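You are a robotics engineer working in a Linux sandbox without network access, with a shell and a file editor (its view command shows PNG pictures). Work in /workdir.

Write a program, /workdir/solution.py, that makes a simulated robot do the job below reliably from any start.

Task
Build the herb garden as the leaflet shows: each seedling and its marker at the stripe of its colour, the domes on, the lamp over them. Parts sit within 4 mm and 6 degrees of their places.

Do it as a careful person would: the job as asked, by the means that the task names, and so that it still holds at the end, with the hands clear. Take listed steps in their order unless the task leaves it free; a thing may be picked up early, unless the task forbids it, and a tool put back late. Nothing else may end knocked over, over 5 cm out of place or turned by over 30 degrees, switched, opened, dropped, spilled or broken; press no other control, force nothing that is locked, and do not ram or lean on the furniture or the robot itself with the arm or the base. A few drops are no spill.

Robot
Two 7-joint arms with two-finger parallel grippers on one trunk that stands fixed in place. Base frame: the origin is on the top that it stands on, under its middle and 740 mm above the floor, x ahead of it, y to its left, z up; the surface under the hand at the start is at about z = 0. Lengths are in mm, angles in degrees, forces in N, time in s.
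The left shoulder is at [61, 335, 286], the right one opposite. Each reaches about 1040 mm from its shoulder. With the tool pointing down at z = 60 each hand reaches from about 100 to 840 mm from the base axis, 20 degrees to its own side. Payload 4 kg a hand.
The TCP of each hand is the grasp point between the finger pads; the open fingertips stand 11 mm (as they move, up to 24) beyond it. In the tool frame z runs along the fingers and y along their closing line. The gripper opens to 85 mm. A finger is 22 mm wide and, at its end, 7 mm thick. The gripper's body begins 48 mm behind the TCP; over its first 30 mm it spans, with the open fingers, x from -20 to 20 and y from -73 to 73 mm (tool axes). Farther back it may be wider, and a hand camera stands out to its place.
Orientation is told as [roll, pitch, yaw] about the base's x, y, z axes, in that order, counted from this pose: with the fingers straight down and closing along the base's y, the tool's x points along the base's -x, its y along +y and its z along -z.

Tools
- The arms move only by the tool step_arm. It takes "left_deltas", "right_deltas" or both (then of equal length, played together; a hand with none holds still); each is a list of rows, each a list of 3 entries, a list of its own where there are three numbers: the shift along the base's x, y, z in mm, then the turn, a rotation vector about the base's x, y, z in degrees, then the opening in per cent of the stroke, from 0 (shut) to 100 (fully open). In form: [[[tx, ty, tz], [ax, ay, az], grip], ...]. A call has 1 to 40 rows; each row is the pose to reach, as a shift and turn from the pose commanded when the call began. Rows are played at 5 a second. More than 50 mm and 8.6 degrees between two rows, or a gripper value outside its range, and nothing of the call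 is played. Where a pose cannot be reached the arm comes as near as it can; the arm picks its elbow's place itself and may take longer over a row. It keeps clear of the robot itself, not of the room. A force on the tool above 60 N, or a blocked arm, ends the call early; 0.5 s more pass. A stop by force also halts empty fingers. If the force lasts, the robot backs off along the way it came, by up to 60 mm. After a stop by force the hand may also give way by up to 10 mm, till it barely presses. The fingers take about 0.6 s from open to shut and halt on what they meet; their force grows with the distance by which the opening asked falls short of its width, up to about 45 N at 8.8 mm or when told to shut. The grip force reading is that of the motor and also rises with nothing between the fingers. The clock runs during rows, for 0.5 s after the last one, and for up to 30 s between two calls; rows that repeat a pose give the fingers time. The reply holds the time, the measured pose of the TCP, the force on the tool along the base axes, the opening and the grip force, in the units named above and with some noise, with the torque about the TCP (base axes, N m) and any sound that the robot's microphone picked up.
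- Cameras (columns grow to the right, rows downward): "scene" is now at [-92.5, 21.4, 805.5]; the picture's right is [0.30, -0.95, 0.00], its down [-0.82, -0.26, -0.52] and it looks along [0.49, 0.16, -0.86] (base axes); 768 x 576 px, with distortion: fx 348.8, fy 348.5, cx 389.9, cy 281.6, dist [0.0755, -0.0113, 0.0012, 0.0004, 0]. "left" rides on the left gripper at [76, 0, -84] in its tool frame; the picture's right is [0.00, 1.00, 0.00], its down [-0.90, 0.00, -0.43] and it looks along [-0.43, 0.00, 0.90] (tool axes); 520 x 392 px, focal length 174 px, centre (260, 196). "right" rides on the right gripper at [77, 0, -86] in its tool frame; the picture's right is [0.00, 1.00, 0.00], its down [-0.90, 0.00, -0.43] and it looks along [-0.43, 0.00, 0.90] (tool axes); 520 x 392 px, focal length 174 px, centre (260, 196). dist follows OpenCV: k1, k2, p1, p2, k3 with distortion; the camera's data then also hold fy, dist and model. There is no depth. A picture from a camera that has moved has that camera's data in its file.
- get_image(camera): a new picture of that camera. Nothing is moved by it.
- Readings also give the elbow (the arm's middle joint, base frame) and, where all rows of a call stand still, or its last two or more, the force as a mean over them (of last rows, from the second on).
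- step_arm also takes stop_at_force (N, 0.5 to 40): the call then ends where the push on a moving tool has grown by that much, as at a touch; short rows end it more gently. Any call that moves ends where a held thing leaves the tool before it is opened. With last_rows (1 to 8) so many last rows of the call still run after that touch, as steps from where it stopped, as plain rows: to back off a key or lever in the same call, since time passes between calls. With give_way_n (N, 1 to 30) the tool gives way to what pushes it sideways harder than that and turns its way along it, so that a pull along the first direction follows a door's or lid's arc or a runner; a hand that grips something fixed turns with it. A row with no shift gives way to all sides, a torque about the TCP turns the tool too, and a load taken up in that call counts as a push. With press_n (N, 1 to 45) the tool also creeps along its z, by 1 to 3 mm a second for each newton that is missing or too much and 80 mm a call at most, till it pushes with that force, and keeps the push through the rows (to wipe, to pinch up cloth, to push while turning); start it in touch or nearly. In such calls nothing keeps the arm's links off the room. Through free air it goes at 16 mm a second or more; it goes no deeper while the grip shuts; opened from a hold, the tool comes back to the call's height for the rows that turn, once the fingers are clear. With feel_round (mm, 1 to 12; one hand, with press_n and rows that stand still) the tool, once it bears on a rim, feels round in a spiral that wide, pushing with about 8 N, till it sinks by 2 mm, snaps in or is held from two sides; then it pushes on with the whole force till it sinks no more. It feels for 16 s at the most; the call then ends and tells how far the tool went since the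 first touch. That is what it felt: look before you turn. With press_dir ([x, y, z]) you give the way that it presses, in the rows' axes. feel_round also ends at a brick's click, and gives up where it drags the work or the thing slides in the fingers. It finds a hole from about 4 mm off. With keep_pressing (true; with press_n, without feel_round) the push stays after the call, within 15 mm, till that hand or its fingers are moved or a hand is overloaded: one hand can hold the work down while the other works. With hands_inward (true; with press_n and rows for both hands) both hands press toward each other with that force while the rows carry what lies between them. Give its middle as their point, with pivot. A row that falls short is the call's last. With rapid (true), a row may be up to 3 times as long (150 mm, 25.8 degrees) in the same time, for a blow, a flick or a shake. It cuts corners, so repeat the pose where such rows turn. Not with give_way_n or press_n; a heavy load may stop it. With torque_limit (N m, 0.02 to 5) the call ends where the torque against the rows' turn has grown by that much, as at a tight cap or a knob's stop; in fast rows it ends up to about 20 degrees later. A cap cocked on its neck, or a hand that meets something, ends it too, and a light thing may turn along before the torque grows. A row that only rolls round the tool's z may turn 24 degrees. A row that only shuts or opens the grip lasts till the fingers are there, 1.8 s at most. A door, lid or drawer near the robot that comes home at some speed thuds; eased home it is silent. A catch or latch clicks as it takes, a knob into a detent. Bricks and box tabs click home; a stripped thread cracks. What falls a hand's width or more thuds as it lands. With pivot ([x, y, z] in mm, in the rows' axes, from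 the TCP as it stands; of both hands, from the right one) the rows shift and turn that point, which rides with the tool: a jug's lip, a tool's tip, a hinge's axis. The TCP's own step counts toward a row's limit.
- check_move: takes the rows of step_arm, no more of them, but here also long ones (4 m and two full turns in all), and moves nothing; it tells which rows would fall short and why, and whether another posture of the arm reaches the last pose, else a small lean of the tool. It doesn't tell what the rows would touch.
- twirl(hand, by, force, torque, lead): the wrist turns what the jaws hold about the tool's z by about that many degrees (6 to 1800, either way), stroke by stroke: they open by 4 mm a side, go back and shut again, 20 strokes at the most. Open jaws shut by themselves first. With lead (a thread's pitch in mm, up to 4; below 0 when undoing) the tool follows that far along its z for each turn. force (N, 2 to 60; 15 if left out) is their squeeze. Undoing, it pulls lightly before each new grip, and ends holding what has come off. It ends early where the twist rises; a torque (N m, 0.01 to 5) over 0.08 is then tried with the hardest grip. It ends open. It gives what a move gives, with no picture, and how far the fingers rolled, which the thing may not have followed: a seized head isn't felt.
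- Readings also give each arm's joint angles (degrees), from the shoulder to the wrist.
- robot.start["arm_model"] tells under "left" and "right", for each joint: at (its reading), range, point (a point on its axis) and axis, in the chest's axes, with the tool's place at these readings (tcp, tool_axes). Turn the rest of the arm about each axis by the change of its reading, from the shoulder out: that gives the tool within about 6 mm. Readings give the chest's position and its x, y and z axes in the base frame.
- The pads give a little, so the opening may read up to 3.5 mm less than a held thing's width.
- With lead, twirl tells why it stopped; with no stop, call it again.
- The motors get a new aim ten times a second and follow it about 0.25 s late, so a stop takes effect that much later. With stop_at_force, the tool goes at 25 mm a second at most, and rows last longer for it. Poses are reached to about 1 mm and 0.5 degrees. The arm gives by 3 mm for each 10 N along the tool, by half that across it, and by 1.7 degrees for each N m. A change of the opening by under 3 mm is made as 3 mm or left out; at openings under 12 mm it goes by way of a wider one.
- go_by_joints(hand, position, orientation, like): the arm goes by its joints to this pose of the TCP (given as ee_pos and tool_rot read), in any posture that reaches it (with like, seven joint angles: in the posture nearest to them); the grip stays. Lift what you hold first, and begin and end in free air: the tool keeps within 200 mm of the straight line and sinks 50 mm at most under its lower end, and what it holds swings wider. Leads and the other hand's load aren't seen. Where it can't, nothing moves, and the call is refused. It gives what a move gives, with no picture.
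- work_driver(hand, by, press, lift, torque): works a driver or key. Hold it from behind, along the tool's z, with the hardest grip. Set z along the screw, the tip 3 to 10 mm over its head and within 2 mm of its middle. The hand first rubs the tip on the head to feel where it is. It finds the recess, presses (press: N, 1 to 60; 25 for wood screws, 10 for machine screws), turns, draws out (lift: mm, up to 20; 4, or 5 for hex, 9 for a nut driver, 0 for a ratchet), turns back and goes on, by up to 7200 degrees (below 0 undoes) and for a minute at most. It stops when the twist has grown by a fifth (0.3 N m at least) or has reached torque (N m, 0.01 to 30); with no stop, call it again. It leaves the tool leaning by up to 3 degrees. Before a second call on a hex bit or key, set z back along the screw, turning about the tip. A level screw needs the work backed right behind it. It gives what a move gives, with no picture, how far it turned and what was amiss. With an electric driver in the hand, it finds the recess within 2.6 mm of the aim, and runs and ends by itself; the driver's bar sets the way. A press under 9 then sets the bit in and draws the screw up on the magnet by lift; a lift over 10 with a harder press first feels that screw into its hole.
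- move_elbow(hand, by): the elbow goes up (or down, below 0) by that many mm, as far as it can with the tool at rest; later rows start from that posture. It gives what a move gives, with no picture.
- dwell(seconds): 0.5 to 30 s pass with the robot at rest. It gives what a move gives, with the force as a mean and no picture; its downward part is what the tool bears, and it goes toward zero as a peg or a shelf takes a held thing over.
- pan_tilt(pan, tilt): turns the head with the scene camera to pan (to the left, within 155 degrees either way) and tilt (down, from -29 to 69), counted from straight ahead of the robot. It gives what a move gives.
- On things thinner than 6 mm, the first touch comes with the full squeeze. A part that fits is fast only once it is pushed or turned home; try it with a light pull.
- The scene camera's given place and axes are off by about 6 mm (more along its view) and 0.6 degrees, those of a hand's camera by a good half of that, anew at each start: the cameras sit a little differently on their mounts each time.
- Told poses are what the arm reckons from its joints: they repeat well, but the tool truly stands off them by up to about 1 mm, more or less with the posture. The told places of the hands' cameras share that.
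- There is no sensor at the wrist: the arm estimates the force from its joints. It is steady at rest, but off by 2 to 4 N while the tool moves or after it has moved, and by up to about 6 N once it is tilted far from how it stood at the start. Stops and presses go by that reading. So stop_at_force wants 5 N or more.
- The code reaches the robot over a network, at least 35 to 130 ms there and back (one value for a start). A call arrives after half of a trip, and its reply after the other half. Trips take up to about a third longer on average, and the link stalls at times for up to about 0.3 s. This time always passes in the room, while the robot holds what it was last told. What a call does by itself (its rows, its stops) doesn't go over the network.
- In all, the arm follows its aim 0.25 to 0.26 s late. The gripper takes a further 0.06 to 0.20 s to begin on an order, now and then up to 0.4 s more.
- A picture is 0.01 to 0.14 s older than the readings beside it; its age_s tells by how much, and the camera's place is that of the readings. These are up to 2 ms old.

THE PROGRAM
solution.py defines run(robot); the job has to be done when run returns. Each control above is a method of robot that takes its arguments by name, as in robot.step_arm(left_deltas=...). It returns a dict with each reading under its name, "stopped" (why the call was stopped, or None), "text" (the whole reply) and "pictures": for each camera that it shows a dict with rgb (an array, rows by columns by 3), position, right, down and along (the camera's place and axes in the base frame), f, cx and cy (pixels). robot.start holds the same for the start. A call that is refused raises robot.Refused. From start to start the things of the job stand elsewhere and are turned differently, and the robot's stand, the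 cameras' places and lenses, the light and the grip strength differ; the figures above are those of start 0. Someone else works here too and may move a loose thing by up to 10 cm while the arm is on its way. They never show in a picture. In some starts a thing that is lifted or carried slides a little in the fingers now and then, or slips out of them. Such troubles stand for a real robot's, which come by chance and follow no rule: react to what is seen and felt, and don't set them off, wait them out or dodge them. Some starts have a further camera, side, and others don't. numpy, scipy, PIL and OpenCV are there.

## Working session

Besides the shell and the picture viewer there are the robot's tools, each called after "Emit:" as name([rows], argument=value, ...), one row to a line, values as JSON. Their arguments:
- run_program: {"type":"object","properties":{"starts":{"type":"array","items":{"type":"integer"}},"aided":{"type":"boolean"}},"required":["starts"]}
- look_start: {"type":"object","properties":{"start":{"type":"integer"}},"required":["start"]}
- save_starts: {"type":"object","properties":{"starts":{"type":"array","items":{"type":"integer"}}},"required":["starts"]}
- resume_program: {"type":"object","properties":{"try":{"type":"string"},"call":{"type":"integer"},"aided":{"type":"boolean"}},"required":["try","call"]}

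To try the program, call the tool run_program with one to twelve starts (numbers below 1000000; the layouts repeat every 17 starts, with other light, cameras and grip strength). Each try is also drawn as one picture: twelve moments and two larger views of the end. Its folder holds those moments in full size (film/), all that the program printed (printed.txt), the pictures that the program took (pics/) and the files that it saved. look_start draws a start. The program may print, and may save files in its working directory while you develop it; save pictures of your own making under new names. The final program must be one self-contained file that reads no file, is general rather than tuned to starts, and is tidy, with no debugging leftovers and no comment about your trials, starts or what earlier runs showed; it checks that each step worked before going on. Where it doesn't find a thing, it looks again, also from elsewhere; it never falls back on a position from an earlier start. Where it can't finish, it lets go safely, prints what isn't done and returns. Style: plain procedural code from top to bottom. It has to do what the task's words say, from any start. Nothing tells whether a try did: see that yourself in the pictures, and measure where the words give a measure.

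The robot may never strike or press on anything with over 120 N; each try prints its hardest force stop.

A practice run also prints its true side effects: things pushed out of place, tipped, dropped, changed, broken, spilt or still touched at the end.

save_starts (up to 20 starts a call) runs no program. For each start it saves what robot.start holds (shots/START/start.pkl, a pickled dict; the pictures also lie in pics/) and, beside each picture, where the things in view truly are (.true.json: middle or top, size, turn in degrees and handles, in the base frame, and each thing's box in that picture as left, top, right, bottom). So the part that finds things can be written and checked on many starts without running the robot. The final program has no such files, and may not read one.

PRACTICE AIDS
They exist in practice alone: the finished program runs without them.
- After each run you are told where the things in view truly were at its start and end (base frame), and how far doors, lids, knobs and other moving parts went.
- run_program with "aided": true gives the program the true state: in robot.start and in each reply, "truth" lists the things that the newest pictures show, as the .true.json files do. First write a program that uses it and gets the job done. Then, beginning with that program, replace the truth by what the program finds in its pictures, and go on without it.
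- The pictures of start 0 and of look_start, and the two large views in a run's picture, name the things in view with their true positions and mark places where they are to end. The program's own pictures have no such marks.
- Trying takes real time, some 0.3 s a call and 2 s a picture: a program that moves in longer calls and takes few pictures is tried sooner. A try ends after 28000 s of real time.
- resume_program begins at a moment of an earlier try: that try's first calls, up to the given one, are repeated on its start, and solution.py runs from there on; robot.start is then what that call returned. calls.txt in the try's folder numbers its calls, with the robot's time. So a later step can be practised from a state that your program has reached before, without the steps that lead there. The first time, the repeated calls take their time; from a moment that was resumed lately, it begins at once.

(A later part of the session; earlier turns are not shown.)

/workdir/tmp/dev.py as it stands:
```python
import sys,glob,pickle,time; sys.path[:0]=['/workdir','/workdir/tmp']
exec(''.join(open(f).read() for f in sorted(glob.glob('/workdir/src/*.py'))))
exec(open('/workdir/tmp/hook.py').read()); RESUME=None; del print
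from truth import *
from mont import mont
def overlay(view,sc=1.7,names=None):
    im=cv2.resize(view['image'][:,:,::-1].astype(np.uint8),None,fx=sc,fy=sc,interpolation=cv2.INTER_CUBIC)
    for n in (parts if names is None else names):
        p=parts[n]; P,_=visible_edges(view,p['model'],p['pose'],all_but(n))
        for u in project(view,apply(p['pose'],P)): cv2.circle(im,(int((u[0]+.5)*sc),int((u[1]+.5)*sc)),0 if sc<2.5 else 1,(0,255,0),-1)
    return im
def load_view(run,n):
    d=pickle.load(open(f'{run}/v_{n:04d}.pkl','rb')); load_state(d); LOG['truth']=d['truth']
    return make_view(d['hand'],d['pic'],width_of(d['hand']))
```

```bash
cd /workdir; ls; ls src; wc -l src/*; cat build.py
```

```text
build.py
geo.py
kin.py
m1.py
m2.py
m3.py
m4.py
meas.py
mont.py
pics
rect.py
runs
shots
solution.py
src
src_bak1
src_bak2
src_bak3
src_bak4
src_bak5
src_bak6
start0
tmp
xlib.py
a_frames.py
b_models.py
c_vision.py
d_motion.py
e_survey.py
f_job.py
    85 src/a_frames.py
   226 src/b_models.py
   569 src/c_vision.py
   266 src/d_motion.py
   109 src/e_survey.py
   937 src/f_job.py
  2192 total
import sys,glob,base64,zlib,pickle
src=''.join(open(f).read() for f in sorted(glob.glob('/workdir/src/*.py')))
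args=sys.argv[1:]
if args!=['final']:
    src+=open('/workdir/tmp/hook.py').read()+'RESUME = None\n'
    for a in args:
        if a.endswith('.pkl'):
            raw=open(a,'rb').read(); print('resume at call',pickle.loads(raw)['calls'])
            src+='RESUME = pickle.loads(zlib.decompress(base64.b64decode(%r)))\n'%base64.b64encode(zlib.compress(raw)).decode()
        else: src+=open(a).read()
compile(src,'solution.py','exec'); open('/workdir/solution.py','w').write(src); print(len(src.splitlines()),'lines')
import re,collections
own=''.join(open(f).read() for f in sorted(glob.glob('/workdir/src/*.py')))
dups=[n for n,c in collections.Counter(re.findall(r'^def (\w+)',own,re.M)).items() if c>1]
if dups: print('DUPLICATES',dups)
long=[i+1 for i,l in enumerate(own.splitlines()) if len(l)>120]
if long: print('long lines',long)
```

```bash
cd /workdir; cat src/e_survey.py src/f_job.py
```

```text
# ---------------------------------------------------------------- looking round

def look_at(point, distance, hands=HANDS, earlier=()):
    """Take a picture of a point from a free place, if need be a farther one, and from another side than before."""
    options = []
    for hand, heading, lean, farther in itertools.product(hands, range(0, 360, 20), (-15., 0., 15.), (0., 50., 110.)):
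        T, sight = pose(yaw=heading, pitch=lean) @ CAMERA_AHEAD, (distance + farther) * np.array([0., -0.1, 1.])
        T[:3, 3] = point - apply(T @ inverse(state["tool_in_camera"][hand]), sight)
        away = difference(state["tool"][hand], T)
        likeness = sum(max(0., 100. - norm(difference(view["tool"], T)[3:])) for view in earlier)
        cost = strain(hand, T) + farther + 0.01 * norm(away[:3]) + 0.02 * norm(away[3:]) + 0.1 * (likeness + abs(lean))
        options.append((cost, hand, T))
    for _, hand, T in sorted(options, key=rating):
        if strain(hand, T) < 60 and margins(hand, [T], STROKE).min() > 25 and any(routes(hand, state["rest"][hand], T)):
            state["grip"][hand] = 100.
            travel(hand, T)
            return snapshot(hand)
    return None


def hiding_places(near):
    """Points of the table to look at: unexplained low things first, then a grid, the nearest first."""
    clutter_distance(np.zeros((1, 3)))
    heights = (state["clutter"] < 0).sum(2)
    labels, count = ndimage.label(heights > 0)
    lumps = [GRID_CORNER[:2] + CELL * np.argwhere(labels == i).mean(0) for i in range(1, count + 1)
             if heights[labels == i].max() * CELL < 150]
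    grid = np.array(list(itertools.product(np.arange(80., 800., 220.), np.arange(-880., 900., 220.))))
    spots = sorted(grid[off_table(grid) < 0], key=lambda spot: norm(spot - near[:2]))
    return [np.r_[spot, 30.] for spot in lumps + spots]


def missing():
    return [name for kind in WANTED for name in names_of(kind) if name not in parts]


def survey_from_above():
    """Bring both arms into their upright posture and picture the table from above."""
    for hand in sorted(HANDS, key=lambda hand: SIDE[hand] * state["tool"][hand][1, 3]):
        state["rest"][hand] = from_polar(hand, [0., 330., 330., -SIDE[hand] * 100., 0., 0.])
        go_by_joints(hand, state["rest"][hand])
    views = [snapshot(hand) for hand in HANDS]
    for hand in HANDS:
        travel(hand, from_polar(hand, [-SIDE[hand] * 40., 400., 340., 0., 0., 0.]))
        views.append(snapshot(hand))
        for y in (60., 280., 500., 720.):
            row = (pose(x, SIDE[hand] * y, 355.) @ CAMERA_AHEAD for x in np.arange(640., 380., -20.))
            lookout = next((T for T in row if strain(hand, T) < 6 and margins(hand, [T], STROKE).min() > 25), None)
            if lookout is not None and way_to(hand, lookout):
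                travel(hand, lookout)
                views.append(snapshot(hand))
        state["rest"][hand] = from_polar(hand, [0., 330., 340., 0., 0., 0.])
        retire(hand)
        views.append(snapshot(hand))
    return views


def read_colours(views, name, patches):
    """The herb whose colour each of three patches on a part has; by hue, purple < red < yellow."""
    for attempt in range(5):
        hues = [[], [], []]
        for view, (i, patch) in itertools.product(views, enumerate(patches)):
            area = paint(view, [patch], parts[name]["pose"], np.zeros(view["clear"].shape, np.uint8)) > 0
            hue, strength, _ = cv2.cvtColor(view["image"], cv2.COLOR_RGB2HSV)[area & view["clear"]].T
            hues[i] += list(wrap(hue[strength > 0.25]))
        if min(map(len, hues)) > 30:
            middles = [np.median(hue) for hue in hues]
            if np.diff(np.sort(middles)).min() > 12:
                return [("thyme", "basil", "chives")[rank] for rank in np.argsort(np.argsort(middles))]
        view = look_at(apply(parts[name]["pose"], patches[1]["middle"]), 260., earlier=views[len(views) - attempt:])
        views += [view] if view else []
    raise RuntimeError(f"the colours on the {name} cannot be read")


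def survey():
    """Find every part, calibrate the cameras and read the colours; returns the herbs in the deck's order."""
    views = survey_from_above()
    take_stock(views)
    adjust(views, 2.)
    for view in views:
        carve(view)
    for hand in HANDS:
        choose_rest(hand)
    for spot in hiding_places(np.array([300., 0.])):
        view = missing() and look_at(spot, 330.)
        if view:
            views.append(view)
            take_stock(views)
    if missing():
        raise RuntimeError("not found: " + ", ".join(missing()))
    for hand in HANDS:
        close = []
        for distance in (250., 230., 250.):
            view = look_at(apply(parts["tank"]["pose"], [0., 0., 40.]), distance, [hand], close)
            close += [view] if view else []
        views += close
    calibrate(views)
    state["calibrated"] = True
    stripes = [box((x - 17, x + 17), (STRIPE_Y - 5, STRIPE_Y + 5), (5, 6)) for x in STATIONS]
    herbs = read_colours(views, "deck", stripes)
    markers = read_colours(views, "full rack", MODELS["full rack"][2:])
    rack = parts.pop("full rack")["pose"]
    parts["rack"] = dict(model=MODELS["rack"], pose=rack, on=None)
    contents = [(herb + " marker", pose(x, 0., 8.)) for herb, x in zip(markers, RACK_SLOTS)]
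    for name, place in contents + [("post", pose(RACK_POST, 0., 6.))]:
        parts[name] = dict(model=MODELS[name], pose=rack @ place, on="rack")
    return herbs


# ---------------------------------------------------------------- keeping track of the parts

# How far a pose may be off: on the table, in a stack, in its seat and in the fingers.
NEARBY, ASTRAY = (3., 3., 0.7, 0.15, 0.15, 1.5), (6., 6., 0.7, 0.15, 0.15, 4.)
SNUG, LEANING = (0.8, 0.8, 0.4, 0.1, 0.1, 0.4), (0.8, 0.8, 0.4, 0.7, 0.7, 1.)
IN_PLACE, ASKEW = (2., 2., 2., 2., 2., 2.), (5., 5., 6., 7., 7., 4.)
FIRM, SHIFTED, TURNED = (1., 0.6, 1., 0.4, 1., 0.4), (5., 0.6, 5., 0.4, 1.5, 0.4), (6., 0.6, 6., 0.4, 10., 0.4)
# The tilts, and the turns about its own axis, at which a part that has fallen can come to rest.
TIPPED = {"float": [(98.8, 0.), (90., 0.)], "pot": [(76.5, 0.), (180., 0.)], "seedling": [(90., 0.), (82.4, 0.)],
          "marker": [(96.5, 0.), (90., 90.)], "dome": [(90., 0.), (180., 0.)], "post": [(90., 0.)],
          "lamp": [(90., 0.), (180., 0.)]}
# In how many directions a part fits its place.
WAYS = {"float": 24, "pot": 24, "seedling": 24, "marker": 2, "dome": 24, "post": 4}
# Where the parts that cannot stand by themselves can wait: in the rack, or a marker across the empty socket.
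HOLDERS = {"marker": [("rack", pose(x, 0., 8.)) for x in RACK_SLOTS]
           + [("tank", pose(0., SOCKET_Y, 34.5, yaw)) for yaw in (0., 90.)],
           "post": [("rack", pose(RACK_POST, 0., 6.))]}


def kind_of(name):
    return name.rstrip(" 123").split()[-1]


def is_round(name):
    return name.rstrip(" 123") in ROUND


def upright(T):
    return tilt(T) < 25


def ways(name):
    return WAYS.get(kind_of(name), 1)


def stances(name):
    """The poses in which a part can rest at the origin, the upright one first."""
    tipped = [pose(roll=angle) @ pose(yaw=spin) for angle, spin in TIPPED.get(kind_of(name), ())]
    return [np.eye(4)] + [raised(T, -apply(T, corners_of(parts[name]["model"]))[:, 2].min()) for T in tipped]


def stance_like(name, T):
    return min(stances(name), key=lambda stance: abs(tilt(stance) - tilt(T)) + 45 * abs(stance[2, 0] - abs(T[2, 0])))


def laid_flat(name, T):
    """The pose on the table that comes nearest to this one."""
    hub, stance = hub_of(parts[name]["model"]), stance_like(name, T)
    flat = pose(yaw=bearing(T[:, 2]) + 90 if abs(stance[2, 2]) < 0.9 else bearing(T[:, 0])) @ stance
    flat[:2, 3] += (apply(T, hub) - apply(flat, hub))[:2]
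    return flat


def settle(name):
    """Bring the estimate of a loose part back to the height and the tilt at which it rests."""
    stance = parts[name].get("stance", np.eye(4))
    flat = parts[name]["pose"] @ inverse(stance)
    relocate(name, pose(*flat[:2, 3], 0., bearing(flat[:, 0])) @ stance)


def recognise(view, name, spread):
    """Fit a part from where it is thought to be; the merit says how well edges and colour agree."""
    model, others = parts[name]["model"], all_but(name)
    found = fit([view], model, parts[name]["pose"], spread, others)
    # Colour says less of a part that sits in another; but by its edges alone, a bare pot could pass for a dome.
    leniency = 0.1 if parts[name]["on"] is None else {"dome": 0.1, "float": 1.}.get(kind_of(name), 0.4)
    found["merit"] = min(found["support"], colour_share(view, model, found["pose"], others) + leniency)
    if parts[name]["on"] is None:       # a good silhouette makes up for faint edges or a side in the shade
        score = match(view, model, found["pose"], pyramids(view, model), 0.)[0]
        found["merit"] = max(found["merit"], (found["support"] + score) / 2 - 0.05)
    found["merit"] *= found["count"] > 15
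    return found


def move_stack(name, T):
    """Give a part a new pose, and with it the stack that it belongs to."""
    base = root(name)
    relocate(base, T @ inverse(parts[name]["pose"]) @ parts[base]["pose"])


def anchor(name):
    """The part by which the stack of a part is best recognised."""
    return "deck" if root(name) == root("deck") else root(name)


def strangers(name):
    return [other for other in parts if root(other) != root(name)]


def leads(view, name, poses, around=None):
    """Scores and poses at which a view may show a part that rests as in one of these poses, best first."""
    ignore, found = explained(view, strangers(name)), []
    for T in poses:
        turns = 1 if is_round(name) and abs(T[2, 2]) > 0.99 else 20
        found += search(view, parts[name]["model"], T, turns, ignore, 3, around)
    hub = hub_of(parts[name]["model"])
    return sorted((lead for lead in found if clutter_distance(apply(lead[1], [hub])) > 0), key=rating, reverse=True)


def seek(view, name):
    """Fits of a part that may have been moved, but has not fallen."""
    before, fits = parts[name]["pose"], []
    for _, T in leads(view, name, [before], None if parts[name].get("lost") else (before[:3, 3], 250.)):
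        move_stack(name, T)
        move_stack(name, recognise(view, name, ASTRAY)["pose"])
        fits.append(recognise(view, name, NEARBY))
    move_stack(name, before)
    return fits


def in_plain_view(view, name):
    return share_in_sight(view, parts[name]["model"], parts[name]["pose"], strangers(name)) > 0.42


def spot(view, name):
    """Update a resting part and its stack from a view, also where it has been moved; whether the view shows it.

    A view of a few edges only may refine the pose, but is not trusted with a leap.
    """
    settle(root(name))
    base = anchor(name)
    best, lost = recognise(view, base, SNUG), parts[base].get("lost")
    if lost or (best["merit"] < 0.9 and in_plain_view(view, base)):
        fits = [recognise(view, base, NEARBY)]
        if lost or max(best["merit"], fits[0]["merit"]) < 0.6:
            fits += seek(view, base)
        better = [found for found in fits if found["merit"] > max(best["merit"] + 0.05, 0.55)]
        best = max(better, key=lambda found: found["merit"], default=best)
    if best["merit"] < 0.5:
        return False
    move_stack(base, best["pose"])
    parts[base]["lost"] = False
    if name != base:
        found = recognise(view, name, SNUG if name == "tank" else LEANING)
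        if found["merit"] > 0.5:
            relocate(name, found["pose"])
    return True


def review(view, around):
    """Update the loose parts near a point that the view shows well."""
    for name, part in parts.items():
        near = norm(part["pose"][:2, 3] - around[:2]) < 280
        if near and name == anchor(name) and name not in ["robot"] + carried():
            if share_in_sight(view, part["model"], part["pose"], strangers(name)) > 0.7:
                spot(view, name)


def free_holders(name):
    """The host and seat of each holder in which a part could stand."""
    taken = np.array([parts[other]["pose"][:2, 3] for other in all_but(name) if kind_of(other) in HOLDERS])
    return [(host, seat) for host, seat in HOLDERS.get(kind_of(name), ())
            if norm(taken - (parts[host]["pose"] @ seat)[:2, 3]).min() > 5]


def in_a_seat(view, name, seats):
    """Whether a view shows that a fallen part has dropped into one of these seats."""
    before = dict(parts[name])
    for host, seat in seats:
        parts[name].update(on=host, pose=parts[host]["pose"] @ seat)
        found = recognise(view, name, IN_PLACE)
        if found["merit"] > 0.65 and found["count"] > 30 and norm(difference(parts[name]["pose"], found["pose"])) < 6:
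            return True
    parts[name].update(before)
    return False


def pin_down(views, name):
    """The merit, pose and stance of a fallen part as two views show it, on the table or on other things."""
    model, others, fits = parts[name]["model"], all_but(name), []
    masks = [pyramids(view, model, explained(view, others)) for view in views]
    for _, lead in leads(views[0], name, stances(name))[:6]:
        free = triangulate(views, model, masks, lead)
        for T, spread in ((lead, ASTRAY), (laid_flat(name, free), ASTRAY), (free, ASKEW)):
            found = fit(views, model, fit(views, model, T, spread, others)["pose"], np.divide(spread, 2), others)
            score = np.mean([match(view, model, found["pose"], mask, 0.)[0] for view, mask in zip(views, masks)])
            off = difference(laid_flat(name, found["pose"]), found["pose"])
            nearly_flat = abs(off[2]) < 6 and abs(tilt(found["pose"]) - tilt(stance_like(name, found["pose"]))) < 10
            merit = (found["support"] + score) / 2 - (T is free) * (0.15 if nearly_flat else 0.04)
            if apply(found["pose"], corners_of(model))[:, 2].min() > -6:
                fits.append((merit, found["pose"], found["pose"] if T is free else T))
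    return max(fits, key=rating, default=(0., None, None))


def track_down(view, name):
    """Find a fallen part from this view and from a closer one; whether it is found."""
    part = parts[name]
    for _, T in leads(view, name, stances(name))[:1]:
        part["pose"], size = T, norm(np.ptp(corners_of(part["model"]), axis=0))
        close = look_at(apply(T, hub_of(part["model"])), 180. + size / 2, earlier=[view])
        merit, found, stance = pin_down([close, view], name) if close else (0., None, None)
        if merit > 0.52:
            spin = pose(yaw=(bearing(stance[2]) - 90) * (is_round(name) and not upright(stance)))
            part.update(pose=found @ spin, stance=stance @ spin)
            return True
    return False


def find(name, seats):
    """Look for a part, first where it was and then all over the table; returns the view that shows it."""
    settle(root(name))
    views, last = [], np.r_[parts[name]["pose"][:2, 3], 30.]
    fallen = name not in ("tank", "rack") and parts[name]["on"] is None
< truncated lines 315-715 >
...ise RuntimeError("the other hand cannot take it over from this hold")
    _, offer, grasp, width, gap = meeting
    travel(giver, offer)
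    measure_load(snapshot(giver))
    state["grip"][taker] = min(100., 100 * (width + gap) / STROKE)
    ready, loose = parts[name]["pose"] @ grasp @ pose(z=-STANDOFF), width_of(giver) + RELEASE_GAP
    go(taker, ready)
    for short in (45., 8.):
        stopped = creep(taker, parts[name]["pose"] @ grasp @ pose(z=-short))
        found = recognise(snapshot(taker), name, IN_PLACE)
        if stopped:
            break
        if found["merit"] > 0.45:
            relocate(name, found["pose"])
    if stopped or not take_hold(name, taker, grasp, width, gap):
        slide(taker, ready, 15.)
        raise RuntimeError("the other hand did not get hold of it")
    parts[name]["stance"] = np.eye(4)
    set_grip(giver, loose)
    slide(giver, state["aim"][giver] @ pose(z=-STANDOFF), 12.)
    retire(giver)
    return taker


def take_aim(view, host):
    """Measure in one picture the load and the part that is to take it; whether that part is seen."""
    if not measure_load(view) and host != "robot":
        raise RuntimeError("it does not sit in the fingers as it should")
    return host == "robot" or spot(view, host)


def look_past(view, host):
    """Take aim from a little aside, where the load hides least of its host; whether the host is seen."""
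    hand, here, wanted = view["hand"], state["aim"][view["hand"]], [parts[host], parts[anchor(host)]]
    shifts = 110 * spokes(8) + [0., 0., 15.]
    shown = [sum(share_in_sight(view, part["model"], displaced(part["pose"], -shift), carried()) for part in wanted)
             for shift in shifts]
    first = dict(view, clear=view["clear"] & ~silhouettes(view, carried()))
    for aside in (displaced(here, shift) for shift in shifts[np.argsort(shown)[::-1]]):
        spare = margins(hand, [aside], width_of(hand), cargo_of(hand)).min()
        if strain(hand, aside) < strain(hand, here) + 20 and spare > 15 and way_to(hand, aside):
            go(hand, aside)
            second = snapshot(hand)
            seen = take_aim(second, host)
            if host == "post":      # it has play in its socket, and only both views together tell how it leans
                found = fit([first, second], parts[host]["model"], parts[host]["pose"], LEANING, all_but(host))
                relocate(host, found["pose"] if found["support"] > 0.5 else parts[host]["pose"])
            go(hand, here)
            return seen
    return False


def over_seat(hand, host, seat, height):
    """The tool's pose at which its load is this high above a seat."""
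    return raised(parts[host]["pose"] @ seat, height) @ inverse(held(hand))


def handiest(hand, host, seat):
    """The seat turned in the way that suits the hand and its present hold best; None if no way will do."""
    name = load(hand)
    cost, turn = best_turn(hand, name, parts[host]["pose"] @ seat, inverse(held(hand)), parts[name]["width"])
    return seat @ turn if cost < 100 else None


def carry_over(hand, host, seat, depth):
    """Bring the load over a seat until a picture agrees; returns the seat as it is to be taken."""
    for trip in range(6):
        turned, place = handiest(hand, host, seat), (parts[host]["pose"] @ seat)[:3, 3]
        if turned is None:
            raise RuntimeError("its place cannot be reached with this hold")
        goal = over_seat(hand, host, turned, max(depth + 25, skyline(place) + 18 - place[2]))
        if trip and norm(difference(state["tool"][hand], goal)) < 12:
            slide(hand, raised(goal, -10.))
            return turned
        travel(hand, goal)
        view = snapshot(hand)
        seen = take_aim(view, host)
        if host != "robot" and not (seen and in_plain_view(view, anchor(host))):
            if not look_past(view, host) and not seen:
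                break
    parts[anchor(host)]["lost"] = True
    raise RuntimeError(f"the {host} is not where it was")


def corner_first(hand, host, seat):
    """Dip one corner of the deck into the tank, draw it against the walls and level the deck.

    Returns the seat as it then lies, or None if the deck met something.
    """
    corner = pose(-135., -57.5)
    for shift, z, pitch, roll in ((0., 18., 0., 0.), (2.5, 14., 0., 0.), (2.5, 4., *DIP), (-1.3, 4., *DIP),
                                  (-1.3, 4., DIP[0], 0.), (-1.1, 4., 0., 0.)):
        tipped = seat @ corner @ pose(shift, shift, z, 0., pitch, roll) @ inverse(corner)
        here, goal = state["aim"][hand], over_seat(hand, host, tipped, 0.)
        if follow(hand, spaced(lambda u: displaced(here, u * difference(here, goal)), 2.5, 1.), stop_at_force=8.):
            return None
    return seat @ pose(-0.8, -0.8)


def press_down(hand, host, seat):
    """Lower the load to a touch; whether there was one.

    A dome slides in the fingers before its touch is felt, and the deck may pivot in them unfelt.
    """
    if kind_of(load(hand)) == "dome":
        creep(hand, over_seat(hand, host, seat, -3.), 2.5, 7.)
        return True
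    touched = creep(hand, over_seat(hand, host, seat, -8.), 2.5, 7.)
    if load(hand) == "deck":
        measure_load(snapshot(hand))
    return bool(touched)


def beside(hand, host, seat):
    """Whether the load is too far from being over a seat to be slid there."""
    off = difference(parts[host]["pose"] @ seat, parts[load(hand)]["pose"])
    return norm(off[:2]) > 20 or abs(off[5]) > 15


def lower_home(hand, host, seat, depth, attempt):
    """Lower the load into its seat, farther aside with each attempt; if it does not go home, lift it again."""
    name, view = load(hand), snapshot(hand)
    take_aim(view, host)
    if host == "post" and share_in_sight(view, parts[host]["model"], parts[host]["pose"], carried()) < 0.95:
        look_past(view, host)
    if beside(hand, host, seat):
        return False
    reach, angle = 0.6 * np.sqrt(max(attempt - 1, 0)), 2.4 * attempt
    tried = seat @ pose(reach * np.cos(angle), reach * np.sin(angle))
    slide(hand, over_seat(hand, host, tried, depth + 3), 3.)
    if name == "deck" and host == "tank":
        tried = corner_first(hand, host, tried)
    touched = tried is not None and press_down(hand, host, tried)
    off = difference(parts[host]["pose"] @ seat, parts[name]["pose"])
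    height = off[2]
    if touched and (host == "robot" or (height < 4 and norm(off[3:5]) < 2.2)):
        return True
    if 1.5 < abs(height - depth) < 8 and kind_of(name) in HOLDERS and host != "rack":
        # The touch tells how far along the camera's line of sight the tip really is.
        sight = parts[name]["pose"][:3, 3] - (state["tool"][hand] @ inverse(state["tool_in_camera"][hand]))[:3, 3]
        relocate(name, displaced(parts[name]["pose"], sight * (depth - height) / sight[2]))
        parts[name]["hold"], height = held(hand), depth
    slide(hand, raised(state["aim"][hand], max(depth - height, 0.) + 7), 4.)
    return False


def set_in(hand, host, seat):
    """Carry the load over its seat, lower it home, let go and rise."""
    name, turned = load(hand), seat
    depth = DEPTH[kind_of(name)] if host != "robot" else 0.
    for attempt in range(12):
        if attempt % 4 == 0 or beside(hand, host, turned):
            turned = carry_over(hand, host, seat, depth)
            if creep(hand, over_seat(hand, host, turned, depth + 7)):
                raise RuntimeError("it met something above its place")
        if lower_home(hand, host, turned, depth, attempt):
            parts[name].update(on=host if host != "robot" else None, pose=parts[host]["pose"] @ seat, stance=seat)
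            set_grip(hand, parts[name]["width"] + RELEASE_GAP)
            withdraw(hand, 55.)
            return
    raise RuntimeError("it does not go into its place")


def sits(view, name, host, seat):
    """Whether a part is in its seat, by this view or by further ones; if not, it is noted as askew or lost."""
    # The deck on the tank's rim leans but little; the lamp hangs on a post that has play in its socket.
    aside, above, turn = {"deck": (3.5, 3., 2.), "lamp": (9., 8., 7.)}.get(name, (3.5, 4., 5.))
    views, askew = [view], None
    while view:
        spot(view, host)
        expected = parts[host]["pose"] @ seat
        relocate(name, expected)
        for spread in (IN_PLACE, ASKEW):
            found = recognise(view, name, spread)
            off = difference(expected, found["pose"])
            if found["merit"] > 0.55 and norm(off[:2]) < aside and abs(off[2]) < above and norm(off[3:]) < turn:
                return True
            if found["merit"] > (askew["merit"] if askew else 0.55):
                askew = found
        view = len(views) < 3 and look_at(apply(expected, parts[name]["model"][0]["middle"]), 240., earlier=views)
        views.append(view)
    if askew:
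        relocate(name, askew["pose"])
    else:
        mark_lost(name)
    return False


def put_down(hand):
    """Set the load down at a stopover; failing that, lower it where it is until it rests, and let go."""
    name = load(hand)
    stance = stance_like(name, parts[name].get("stance", np.eye(4)))
    for host, seat in stopovers(name, state["tool"][hand][:3, 3], stance):
        if handiest(hand, host, seat) is not None:
            if succeeds(name, set_in, hand, host, seat):
                return
            break
    if load(hand):
        lowest = apply(parts[name]["pose"], cargo_points(name))[:, 2].min()
        creep(hand, raised(state["aim"][hand], -lowest - 3), force=6.)
        mark_lost(name)
        set_grip(hand, width_of(hand) + RELEASE_GAP)
        withdraw(hand, 70.)


def free_hand(hand):
    """After a trouble: rise clear and get rid of the load."""
    if not rests(hand) and state["tool"][hand][2, 3] < 260:
        withdraw(hand, 60.)
    if load(hand):
        put_down(hand)


def succeeds(name, action, *arguments):
    """Carry out an action on a part, and say so if it fails."""
    try:
        action(*arguments)
        return True
    except (RuntimeError, state["robot"].Refused) as trouble:
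        print(f"{name}: {trouble}")
        return False


# ---------------------------------------------------------------- the job

FLOAT_Z, DECK_Z, POT_Z, SEEDLING_Z, MARKER_Z, DOME_Z, POST_Z, LAMP_Z = 8., 52., -32., -28., -16., 9., 20., 170.


def leaflet(herbs):
    """The leaflet's steps: each part, the part that takes it and its pose there."""
    stations = list(enumerate(zip(STATIONS, herbs), 1))
    return ([("float", "tank", pose(*RING, FLOAT_Z)), ("deck", "tank", pose(z=DECK_Z))]
            + [(f"pot {i}", "deck", pose(x, HOLE_Y, POT_Z)) for i, (x, _) in stations]
            + [(herb + " seedling", "deck", pose(x, HOLE_Y, SEEDLING_Z)) for _, (x, herb) in stations]
            + [(herb + " marker", "deck", pose(x, SLOT_Y, MARKER_Z)) for _, (x, herb) in stations]
            + [(f"dome {i}", "deck", pose(x, HOLE_Y, DOME_Z)) for i, (x, _) in stations]
            + [("post", "tank", pose(0., SOCKET_Y, POST_Z)), ("lamp", "post", pose(0., -LAMP_ARM, LAMP_Z))])


def take_up(name, goal):
    """Get a lying part into a hand, held as if it had stood; returns that hand, or None if it was only drawn clear."""
    pinch = plan_pinch(name, goal)
    on_table = abs(difference(laid_flat(name, parts[name]["pose"]), parts[name]["pose"])[2]) < 5
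    awkward = not pinch or (pinch[0] > 80 and len(state["tried"]) < 3)
    drag = on_table and awkward and plan_drag(name)
    if drag:
        state["tried"].append(drag[1])
        return drag_clear(name, *drag)
    if not pinch:
        out_of_reach(name)
    pick_up(name, *pinch[1:])
    return hand_over(pinch[1], goal)


def confirm(view, name, host, seat):
    if not sits(view, name, host, seat):
        raise RuntimeError("it does not sit right")


def fetch(name, host, seat):
    """Take a part to its seat, by way of stopovers if need be, and make sure that it sits."""
    for _ in range(4):
        for lost in [other for other in parts if parts[other].get("lost")]:
            over = lost == name and norm((parts[host]["pose"] @ seat - parts[name]["pose"])[:2, 3]) < 60
            view = find(lost, free_holders(lost) + [(host, seat)] * int(over))
            if over and parts[name]["on"] == host:
                return confirm(view, name, host, seat)
        if upright(parts[name]["pose"]):
            hand, *pick, stop, place = plan_move(name, host, seat)
            pick_up(name, hand, *pick)
        else:
            hand, stop, place = take_up(name, parts[host]["pose"] @ seat), host, seat
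        if hand:
            set_in(hand, stop, place)
        if hand and place is seat:
            return confirm(snapshot(hand), name, host, seat)
    raise RuntimeError("it gets no nearer to its place")


def install(name, host, seat):
    """Do one step of the leaflet, starting it anew after a trouble; whether it is done."""
    state["tried"] = []
    for _ in range(10):
        if succeeds(name, fetch, name, host, seat):
            return True
        for hand in HANDS:
            succeeds(name, free_hand, hand)
    return False


def inspect(steps):
    """Look at the garden; those of these steps whose part is in sight but no longer in its seat."""
    view, amiss = look_at(apply(parts["deck"]["pose"], [0., 0., 40.]), 330.), []
    for name, host, seat in steps if view else []:
        outermost, part = kind_of(name) in ("marker", "dome", "lamp"), parts[name]
        if outermost and share_in_sight(view, part["model"], part["pose"], all_but(name)) > 0.5:
            amiss += [] if sits(view, name, host, seat) else [(name, host, seat)]
    return amiss


def carry_out(steps, later=()):
    for number, step in enumerate(steps):
        if not install(*step):
            raise RuntimeError("not done: " + ", ".join(name for name, _, _ in [*steps[number:], *later]))


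def build():
    """Follow the leaflet. What has been disturbed is put right before the lamp bars the way to it."""
    *steps, lamp = leaflet(survey())
    carry_out(steps, [lamp])
    carry_out(inspect(steps) + [lamp])
    amiss = inspect(steps + [lamp])
    if amiss:
        raise RuntimeError("not in place: " + ", ".join(name for name, _, _ in amiss))


def begin(robot):
    state.update(robot=robot, tool={}, aim={}, rest={}, grip={hand: 100. for hand in HANDS}, calibrated=False,
                 mount={hand: np.eye(4) for hand in HANDS}, offsets={hand: [] for hand in HANDS}, tool_in_camera={},
                 free=np.zeros(len(GRID), bool), bare=np.zeros(len(GRID), bool))
    parts.clear()
    parts["robot"] = dict(model=MODELS["robot"], pose=np.eye(4), on=None)
    take_readings(robot.start)


def run(robot):
    begin(robot)
    if succeeds("The herb garden is not finished", build):
        print("The herb garden is built.")
    if "table" in state:
        for hand in HANDS:
            succeeds(f"The {hand} hand is not at rest", retire, hand)
```

```bash
cd /workdir; cp -r src src_bak7; cat tmp/t56.py; cat tmp/hook.py; time python3 tmp/t56.py runs/031_start224
```

```text
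exec(open('/workdir/tmp/dev.py').read())
import builtins,json,re
def print(*a): pass
run=sys.argv[1]; start=int(re.search(r'start(\d+)',run)[1])
ns=sorted(int(f[-8:-4]) for f in glob.glob(run+'/v_*.pkl'))
D=[pickle.load(open(f'{run}/v_{n:04d}.pkl','rb')) for n in ns[:22]]
last=pickle.load(open(run+'/s_float.pkl','rb')); D=[d for d,n in zip(D,ns) if n<=last['calls']]
load_state(last); ref={n:p['pose'] for n,p in parts.items()}; refclutter=(clutter_distance(GRID)<0); reftable=state['table']
parts.clear(); parts['robot']=dict(model=MODELS['robot'],pose=np.eye(4),on=None)
state.update(calibrated=False,mount={h:np.eye(4) for h in HANDS},free=np.zeros(len(GRID),bool),bare=np.zeros(len(GRID),bool))
first=[d for d in D if len(d['parts'])==1]
views=[make_view(d['hand'],d['pic'],85.) for d in first]
for v in views: carve(v)
t=time.time(); take_stock(views); t=time.time()-t; adjust(views,2.)
for v in views: carve(v)
miss=missing()
for d in D[len(first):]:
    views.append(make_view(d['hand'],d['pic'],85.)); carve(views[-1])
    if missing(): take_stock(views)
before={n:p['pose'].copy() for n,p in parts.items()}
calibrate(views); bad=[]
for n,p in parts.items():
    k=n.rstrip(' 123').replace('full ','')
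    d=min((difference(T,p['pose']) for m,T in ref.items() if m.rstrip(' 123')==k),key=lambda d:norm(d[:2]))
    if norm(d[:2])>3 or (not is_round(n) and abs(d[5])>2): bad.append((n,p['pose'][:2,3].round().tolist(),d.round(1).tolist()))
    if not is_round(n) and abs(difference(before[n],p['pose'])[5])>90: bad.append((n,'flipped back'))
P=[p['pose'][:2,3] for p in parts.values()]; dup=min(norm(a-b) for a,b in itertools.combinations(P,2))
cl=clutter_distance(GRID)<0
builtins.print(run[5:],f'{t:.0f}s',miss,missing(),bad,'DUP' if dup<30 else '',f'clutter {cl.sum()/refclutter.sum():.2f}', 'TABLE' if len(reftable)!=len(state['table']) or np.abs(np.sort(reftable[:,2])-np.sort(state['table'][:,2])).max()>20 else '')


# ======== development hook
import pickle, time, base64, zlib, traceback
import builtins
def print(*a):
    with open('log.txt', 'a') as f: builtins.print(*a, file=f)
    t = str(a[0])
    if not t.startswith((' ', '==')) or t.startswith('== end'): builtins.print(' '.join(map(str, a))[-260:])
LOG = dict(calls=0, t0=time.time(), pics=0, truth=None)
def snap_state():
    return dict(state={k: (np.packbits(v) if k in ('free', 'bare') else v) for k, v in state.items() if k not in ('robot', 'clutter', 'reply')},
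                reply={k: v for k, v in state['reply'].items() if k not in ('pictures', 'truth')},
                parts={n: {k: v for k, v in p.items() if k not in ('sightings', 'model')} for n, p in parts.items()})
def load_state(d):
    state.update({k: (np.unpackbits(v)[:len(GRID)].astype(bool) if k in ('free', 'bare') else v) for k, v in d['state'].items()}, clutter=None, reply=d['reply'])
    parts.clear()
    for n, p in d['parts'].items(): parts[n] = dict(p, model=MODELS[n.rstrip(' 123')])
class Spy:
    def __init__(s, robot): s.r = robot; s.start = robot.start; s.Refused = robot.Refused
    def __getattr__(s, m):
        def f(**k):
            r = getattr(s.r, m)(**k); LOG['calls'] += 1
            if m == 'get_image':
                LOG['pic'] = r['pictures'][k['camera']]; LOG['truth'] = r.get('truth')
                pickle.dump(dict(snap_state(), hand=k['camera'], pic=LOG['pic'], truth=LOG['truth']), open(f"v_{LOG['calls']:04d}.pkl", 'wb'))
                print(f"  #{LOG['calls']} picture {k['camera']}")
            elif m != 'check_move':
                h = k.get('hand') or ('left' if 'left_deltas' in k else 'right')
                print(f"  #{LOG['calls']} {m[:4]} {h[0]} t{r['t']:.0f} n{len(k.get(h + '_deltas', []))} {r[h + '_ee_pos']} {r[h + '_tool_rot']} F{r[h + '_wrist_force']} w{r[h + '_grip_width']} f{r[h + '_gripper_force']} q{np.round(r[h + '_joint angles']).astype(int).tolist()} {(r['stopped'] or '')[:110]}")
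            return r
        return f
def logged(fn, show):
    def g(*a, **k):
        t = time.time(); r = fn(*a, **k); show(r, time.time() - t, *a, **k); return r
    return g
def _rec(r, dt, view, name, spread):
    d = difference(parts[name]['pose'], r['pose'])
    print(f"    rec {name} sp{spread[0]} m{r['merit']:.2f} s{r['support']:.2f} n{r['count']:.0f} d{d.round(1).tolist()}")
recognise = logged(recognise, _rec)
def measure_load(view, f=measure_load):
    h = view['hand']; n = load(h); a = parts[n]['hold']; sup = []
    def spy(*k, f=fit):
        r = f(*k); sup.append(round(r['support'], 2)); return r
    g = globals(); keep = g['fit']; g['fit'] = spy
    try: return f(view)
    finally: g['fit'] = keep; print(f"    held {n} {np.array(sup).tolist()} d{difference(a, held(h)).round(1).tolist()}" + (' SLID' if parts[n]['hold'] is not a else ''))
def plan_move(name, host, seat, f=plan_move):
    t = time.time(); r = h, g, w, gap, stop, via = f(name, host, seat); t -= time.time(); c = choose_grasp(name, parts[name]['pose'], parts[stop]['pose'] @ via, {}); t += time.time()
    print(f"    grasp {name} c{c[0]:.0f} {h} {to_polar(h, parts[name]['pose'] @ g).round().astype(int).tolist()} at {g[:3, 3].round().astype(int).tolist()} w{w:.0f}+{gap:.0f} {time.time() - t:.1f}s" + ('' if via is seat else f" VIA {stop} {via[:3, 3].round().tolist()} {bearing(via[:, 0]):.0f} tilt {tilt(via):.0f}"))
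    return r
def plan_pinch(name, goal, f=plan_pinch):
    t = time.time(); r = f(name, goal)
    if r is None: print(f'    grasp {name} no pinch'); return r
    c, h, g, w, gap = r
    print(f"    grasp {name} PINCH c{c:.0f} {h} {to_polar(h, parts[name]['pose'] @ g).round().astype(int).tolist()} at {g[:3, 3].round().astype(int).tolist()} w{w:.0f}+{gap:.0f} {time.time() - t:.1f}s"); return r
def plan_drag(name, f=plan_drag):
    t = time.time(); r = f(name)
    print(f"    grasp {name} DRAG", r and f"{r[0]} {to_polar(r[0], r[1]).round().astype(int).tolist()} by {r[2].round().tolist()} lean {180 - tilt(r[1]):.0f}", f"{time.time() - t:.1f}s"); return r
def plan_meeting(name, giver, pinch, span, goal, f=plan_meeting):
    t = time.time(); r = f(name, giver, pinch, span, goal)
    if r is None or not load(giver): return r
    c, offer, g, w, gap = r; T = offer @ held(giver) @ g
    print(f"    grasp {load(giver)} MEET c{c:.0f} at {offer[:3, 3].round().astype(int).tolist()} leans {180 - tilt(offer):.0f} {180 - tilt(T):.0f} own {180 - tilt(g):.0f} q {posture(giver, offer)[0][4:].round().astype(int).tolist()} {posture(partner(giver), T)[0][4:].round().astype(int).tolist()} w{w:.0f}+{gap:.0f} {time.time() - t:.1f}s"); return r
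def press_down(hand, host, seat, f=press_down):
    r = f(hand, host, seat); print('   depth 0', difference(parts[host]['pose'] @ seat, parts[load(hand)]['pose']).round(1), r); return r
def look_past(view, host, f=look_past):
    print('    aside from', state['tool'][view['hand']][:3, 3].round()); r = f(view, host); print('    aside seen', r); return r
def inspect(steps, f=inspect):
    print('== inspect call', LOG['calls']); r = f(steps); RESUME and RESUME['done'].clear(); return r
calibrate = logged(calibrate, lambda r, dt, v: print('    mounts', [difference(np.eye(4), state['mount'][h]).round(2).tolist() for h in HANDS], {n: (p['pose'][:2, 3].round(1).tolist(), round(float(bearing(p['pose'][:, 0])), 1), len(p.get('sightings', []))) for n, p in parts.items()}))
_install, _run, _survey = install, run, survey
def install(name, host, seat):
    if RESUME and name in RESUME['done']: return True
    print(f"== {name} call {LOG['calls']} t {state['reply']['t']:.0f} wall {time.time() - LOG['t0']:.0f}")
    pickle.dump(dict(snap_state(), done=list(LOG['done']), herbs=LOG['herbs'], calls=LOG['calls']), open(f"s_{name.replace(' ', '_')}.pkl", 'wb'))
    ok = _install(name, host, seat); LOG['done'].append(name)
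    return ok
def survey():
    if RESUME:
        reply = state['reply']; load_state(RESUME); state.setdefault('aim', {}); take_readings(reply); LOG['done'] = list(RESUME['done']); LOG['herbs'] = RESUME['herbs']; LOG['calls'] = RESUME['calls']
    else:
        LOG['done'] = []; LOG['herbs'] = _survey()
    return LOG['herbs']
def begin(robot, _begin=begin):
    if RESUME:
        state.update(robot=robot, reply=robot.start); return
    _begin(robot)
def run(robot):
    try: _run(Spy(robot))
    except Exception: print(traceback.format_exc())
    print(f"== end t {state['reply']['t']:.0f} wall {time.time() - LOG['t0']:.0f}")
031_start224 30s [] [] [('pot 2', [275.0, -708.0], [23.8, -132.2, -0.3, 0.0, -0.0, -8.2])]  clutter 1.00 
real	0m43.149s
user	1m1.626s
sys	0m0.092s
```

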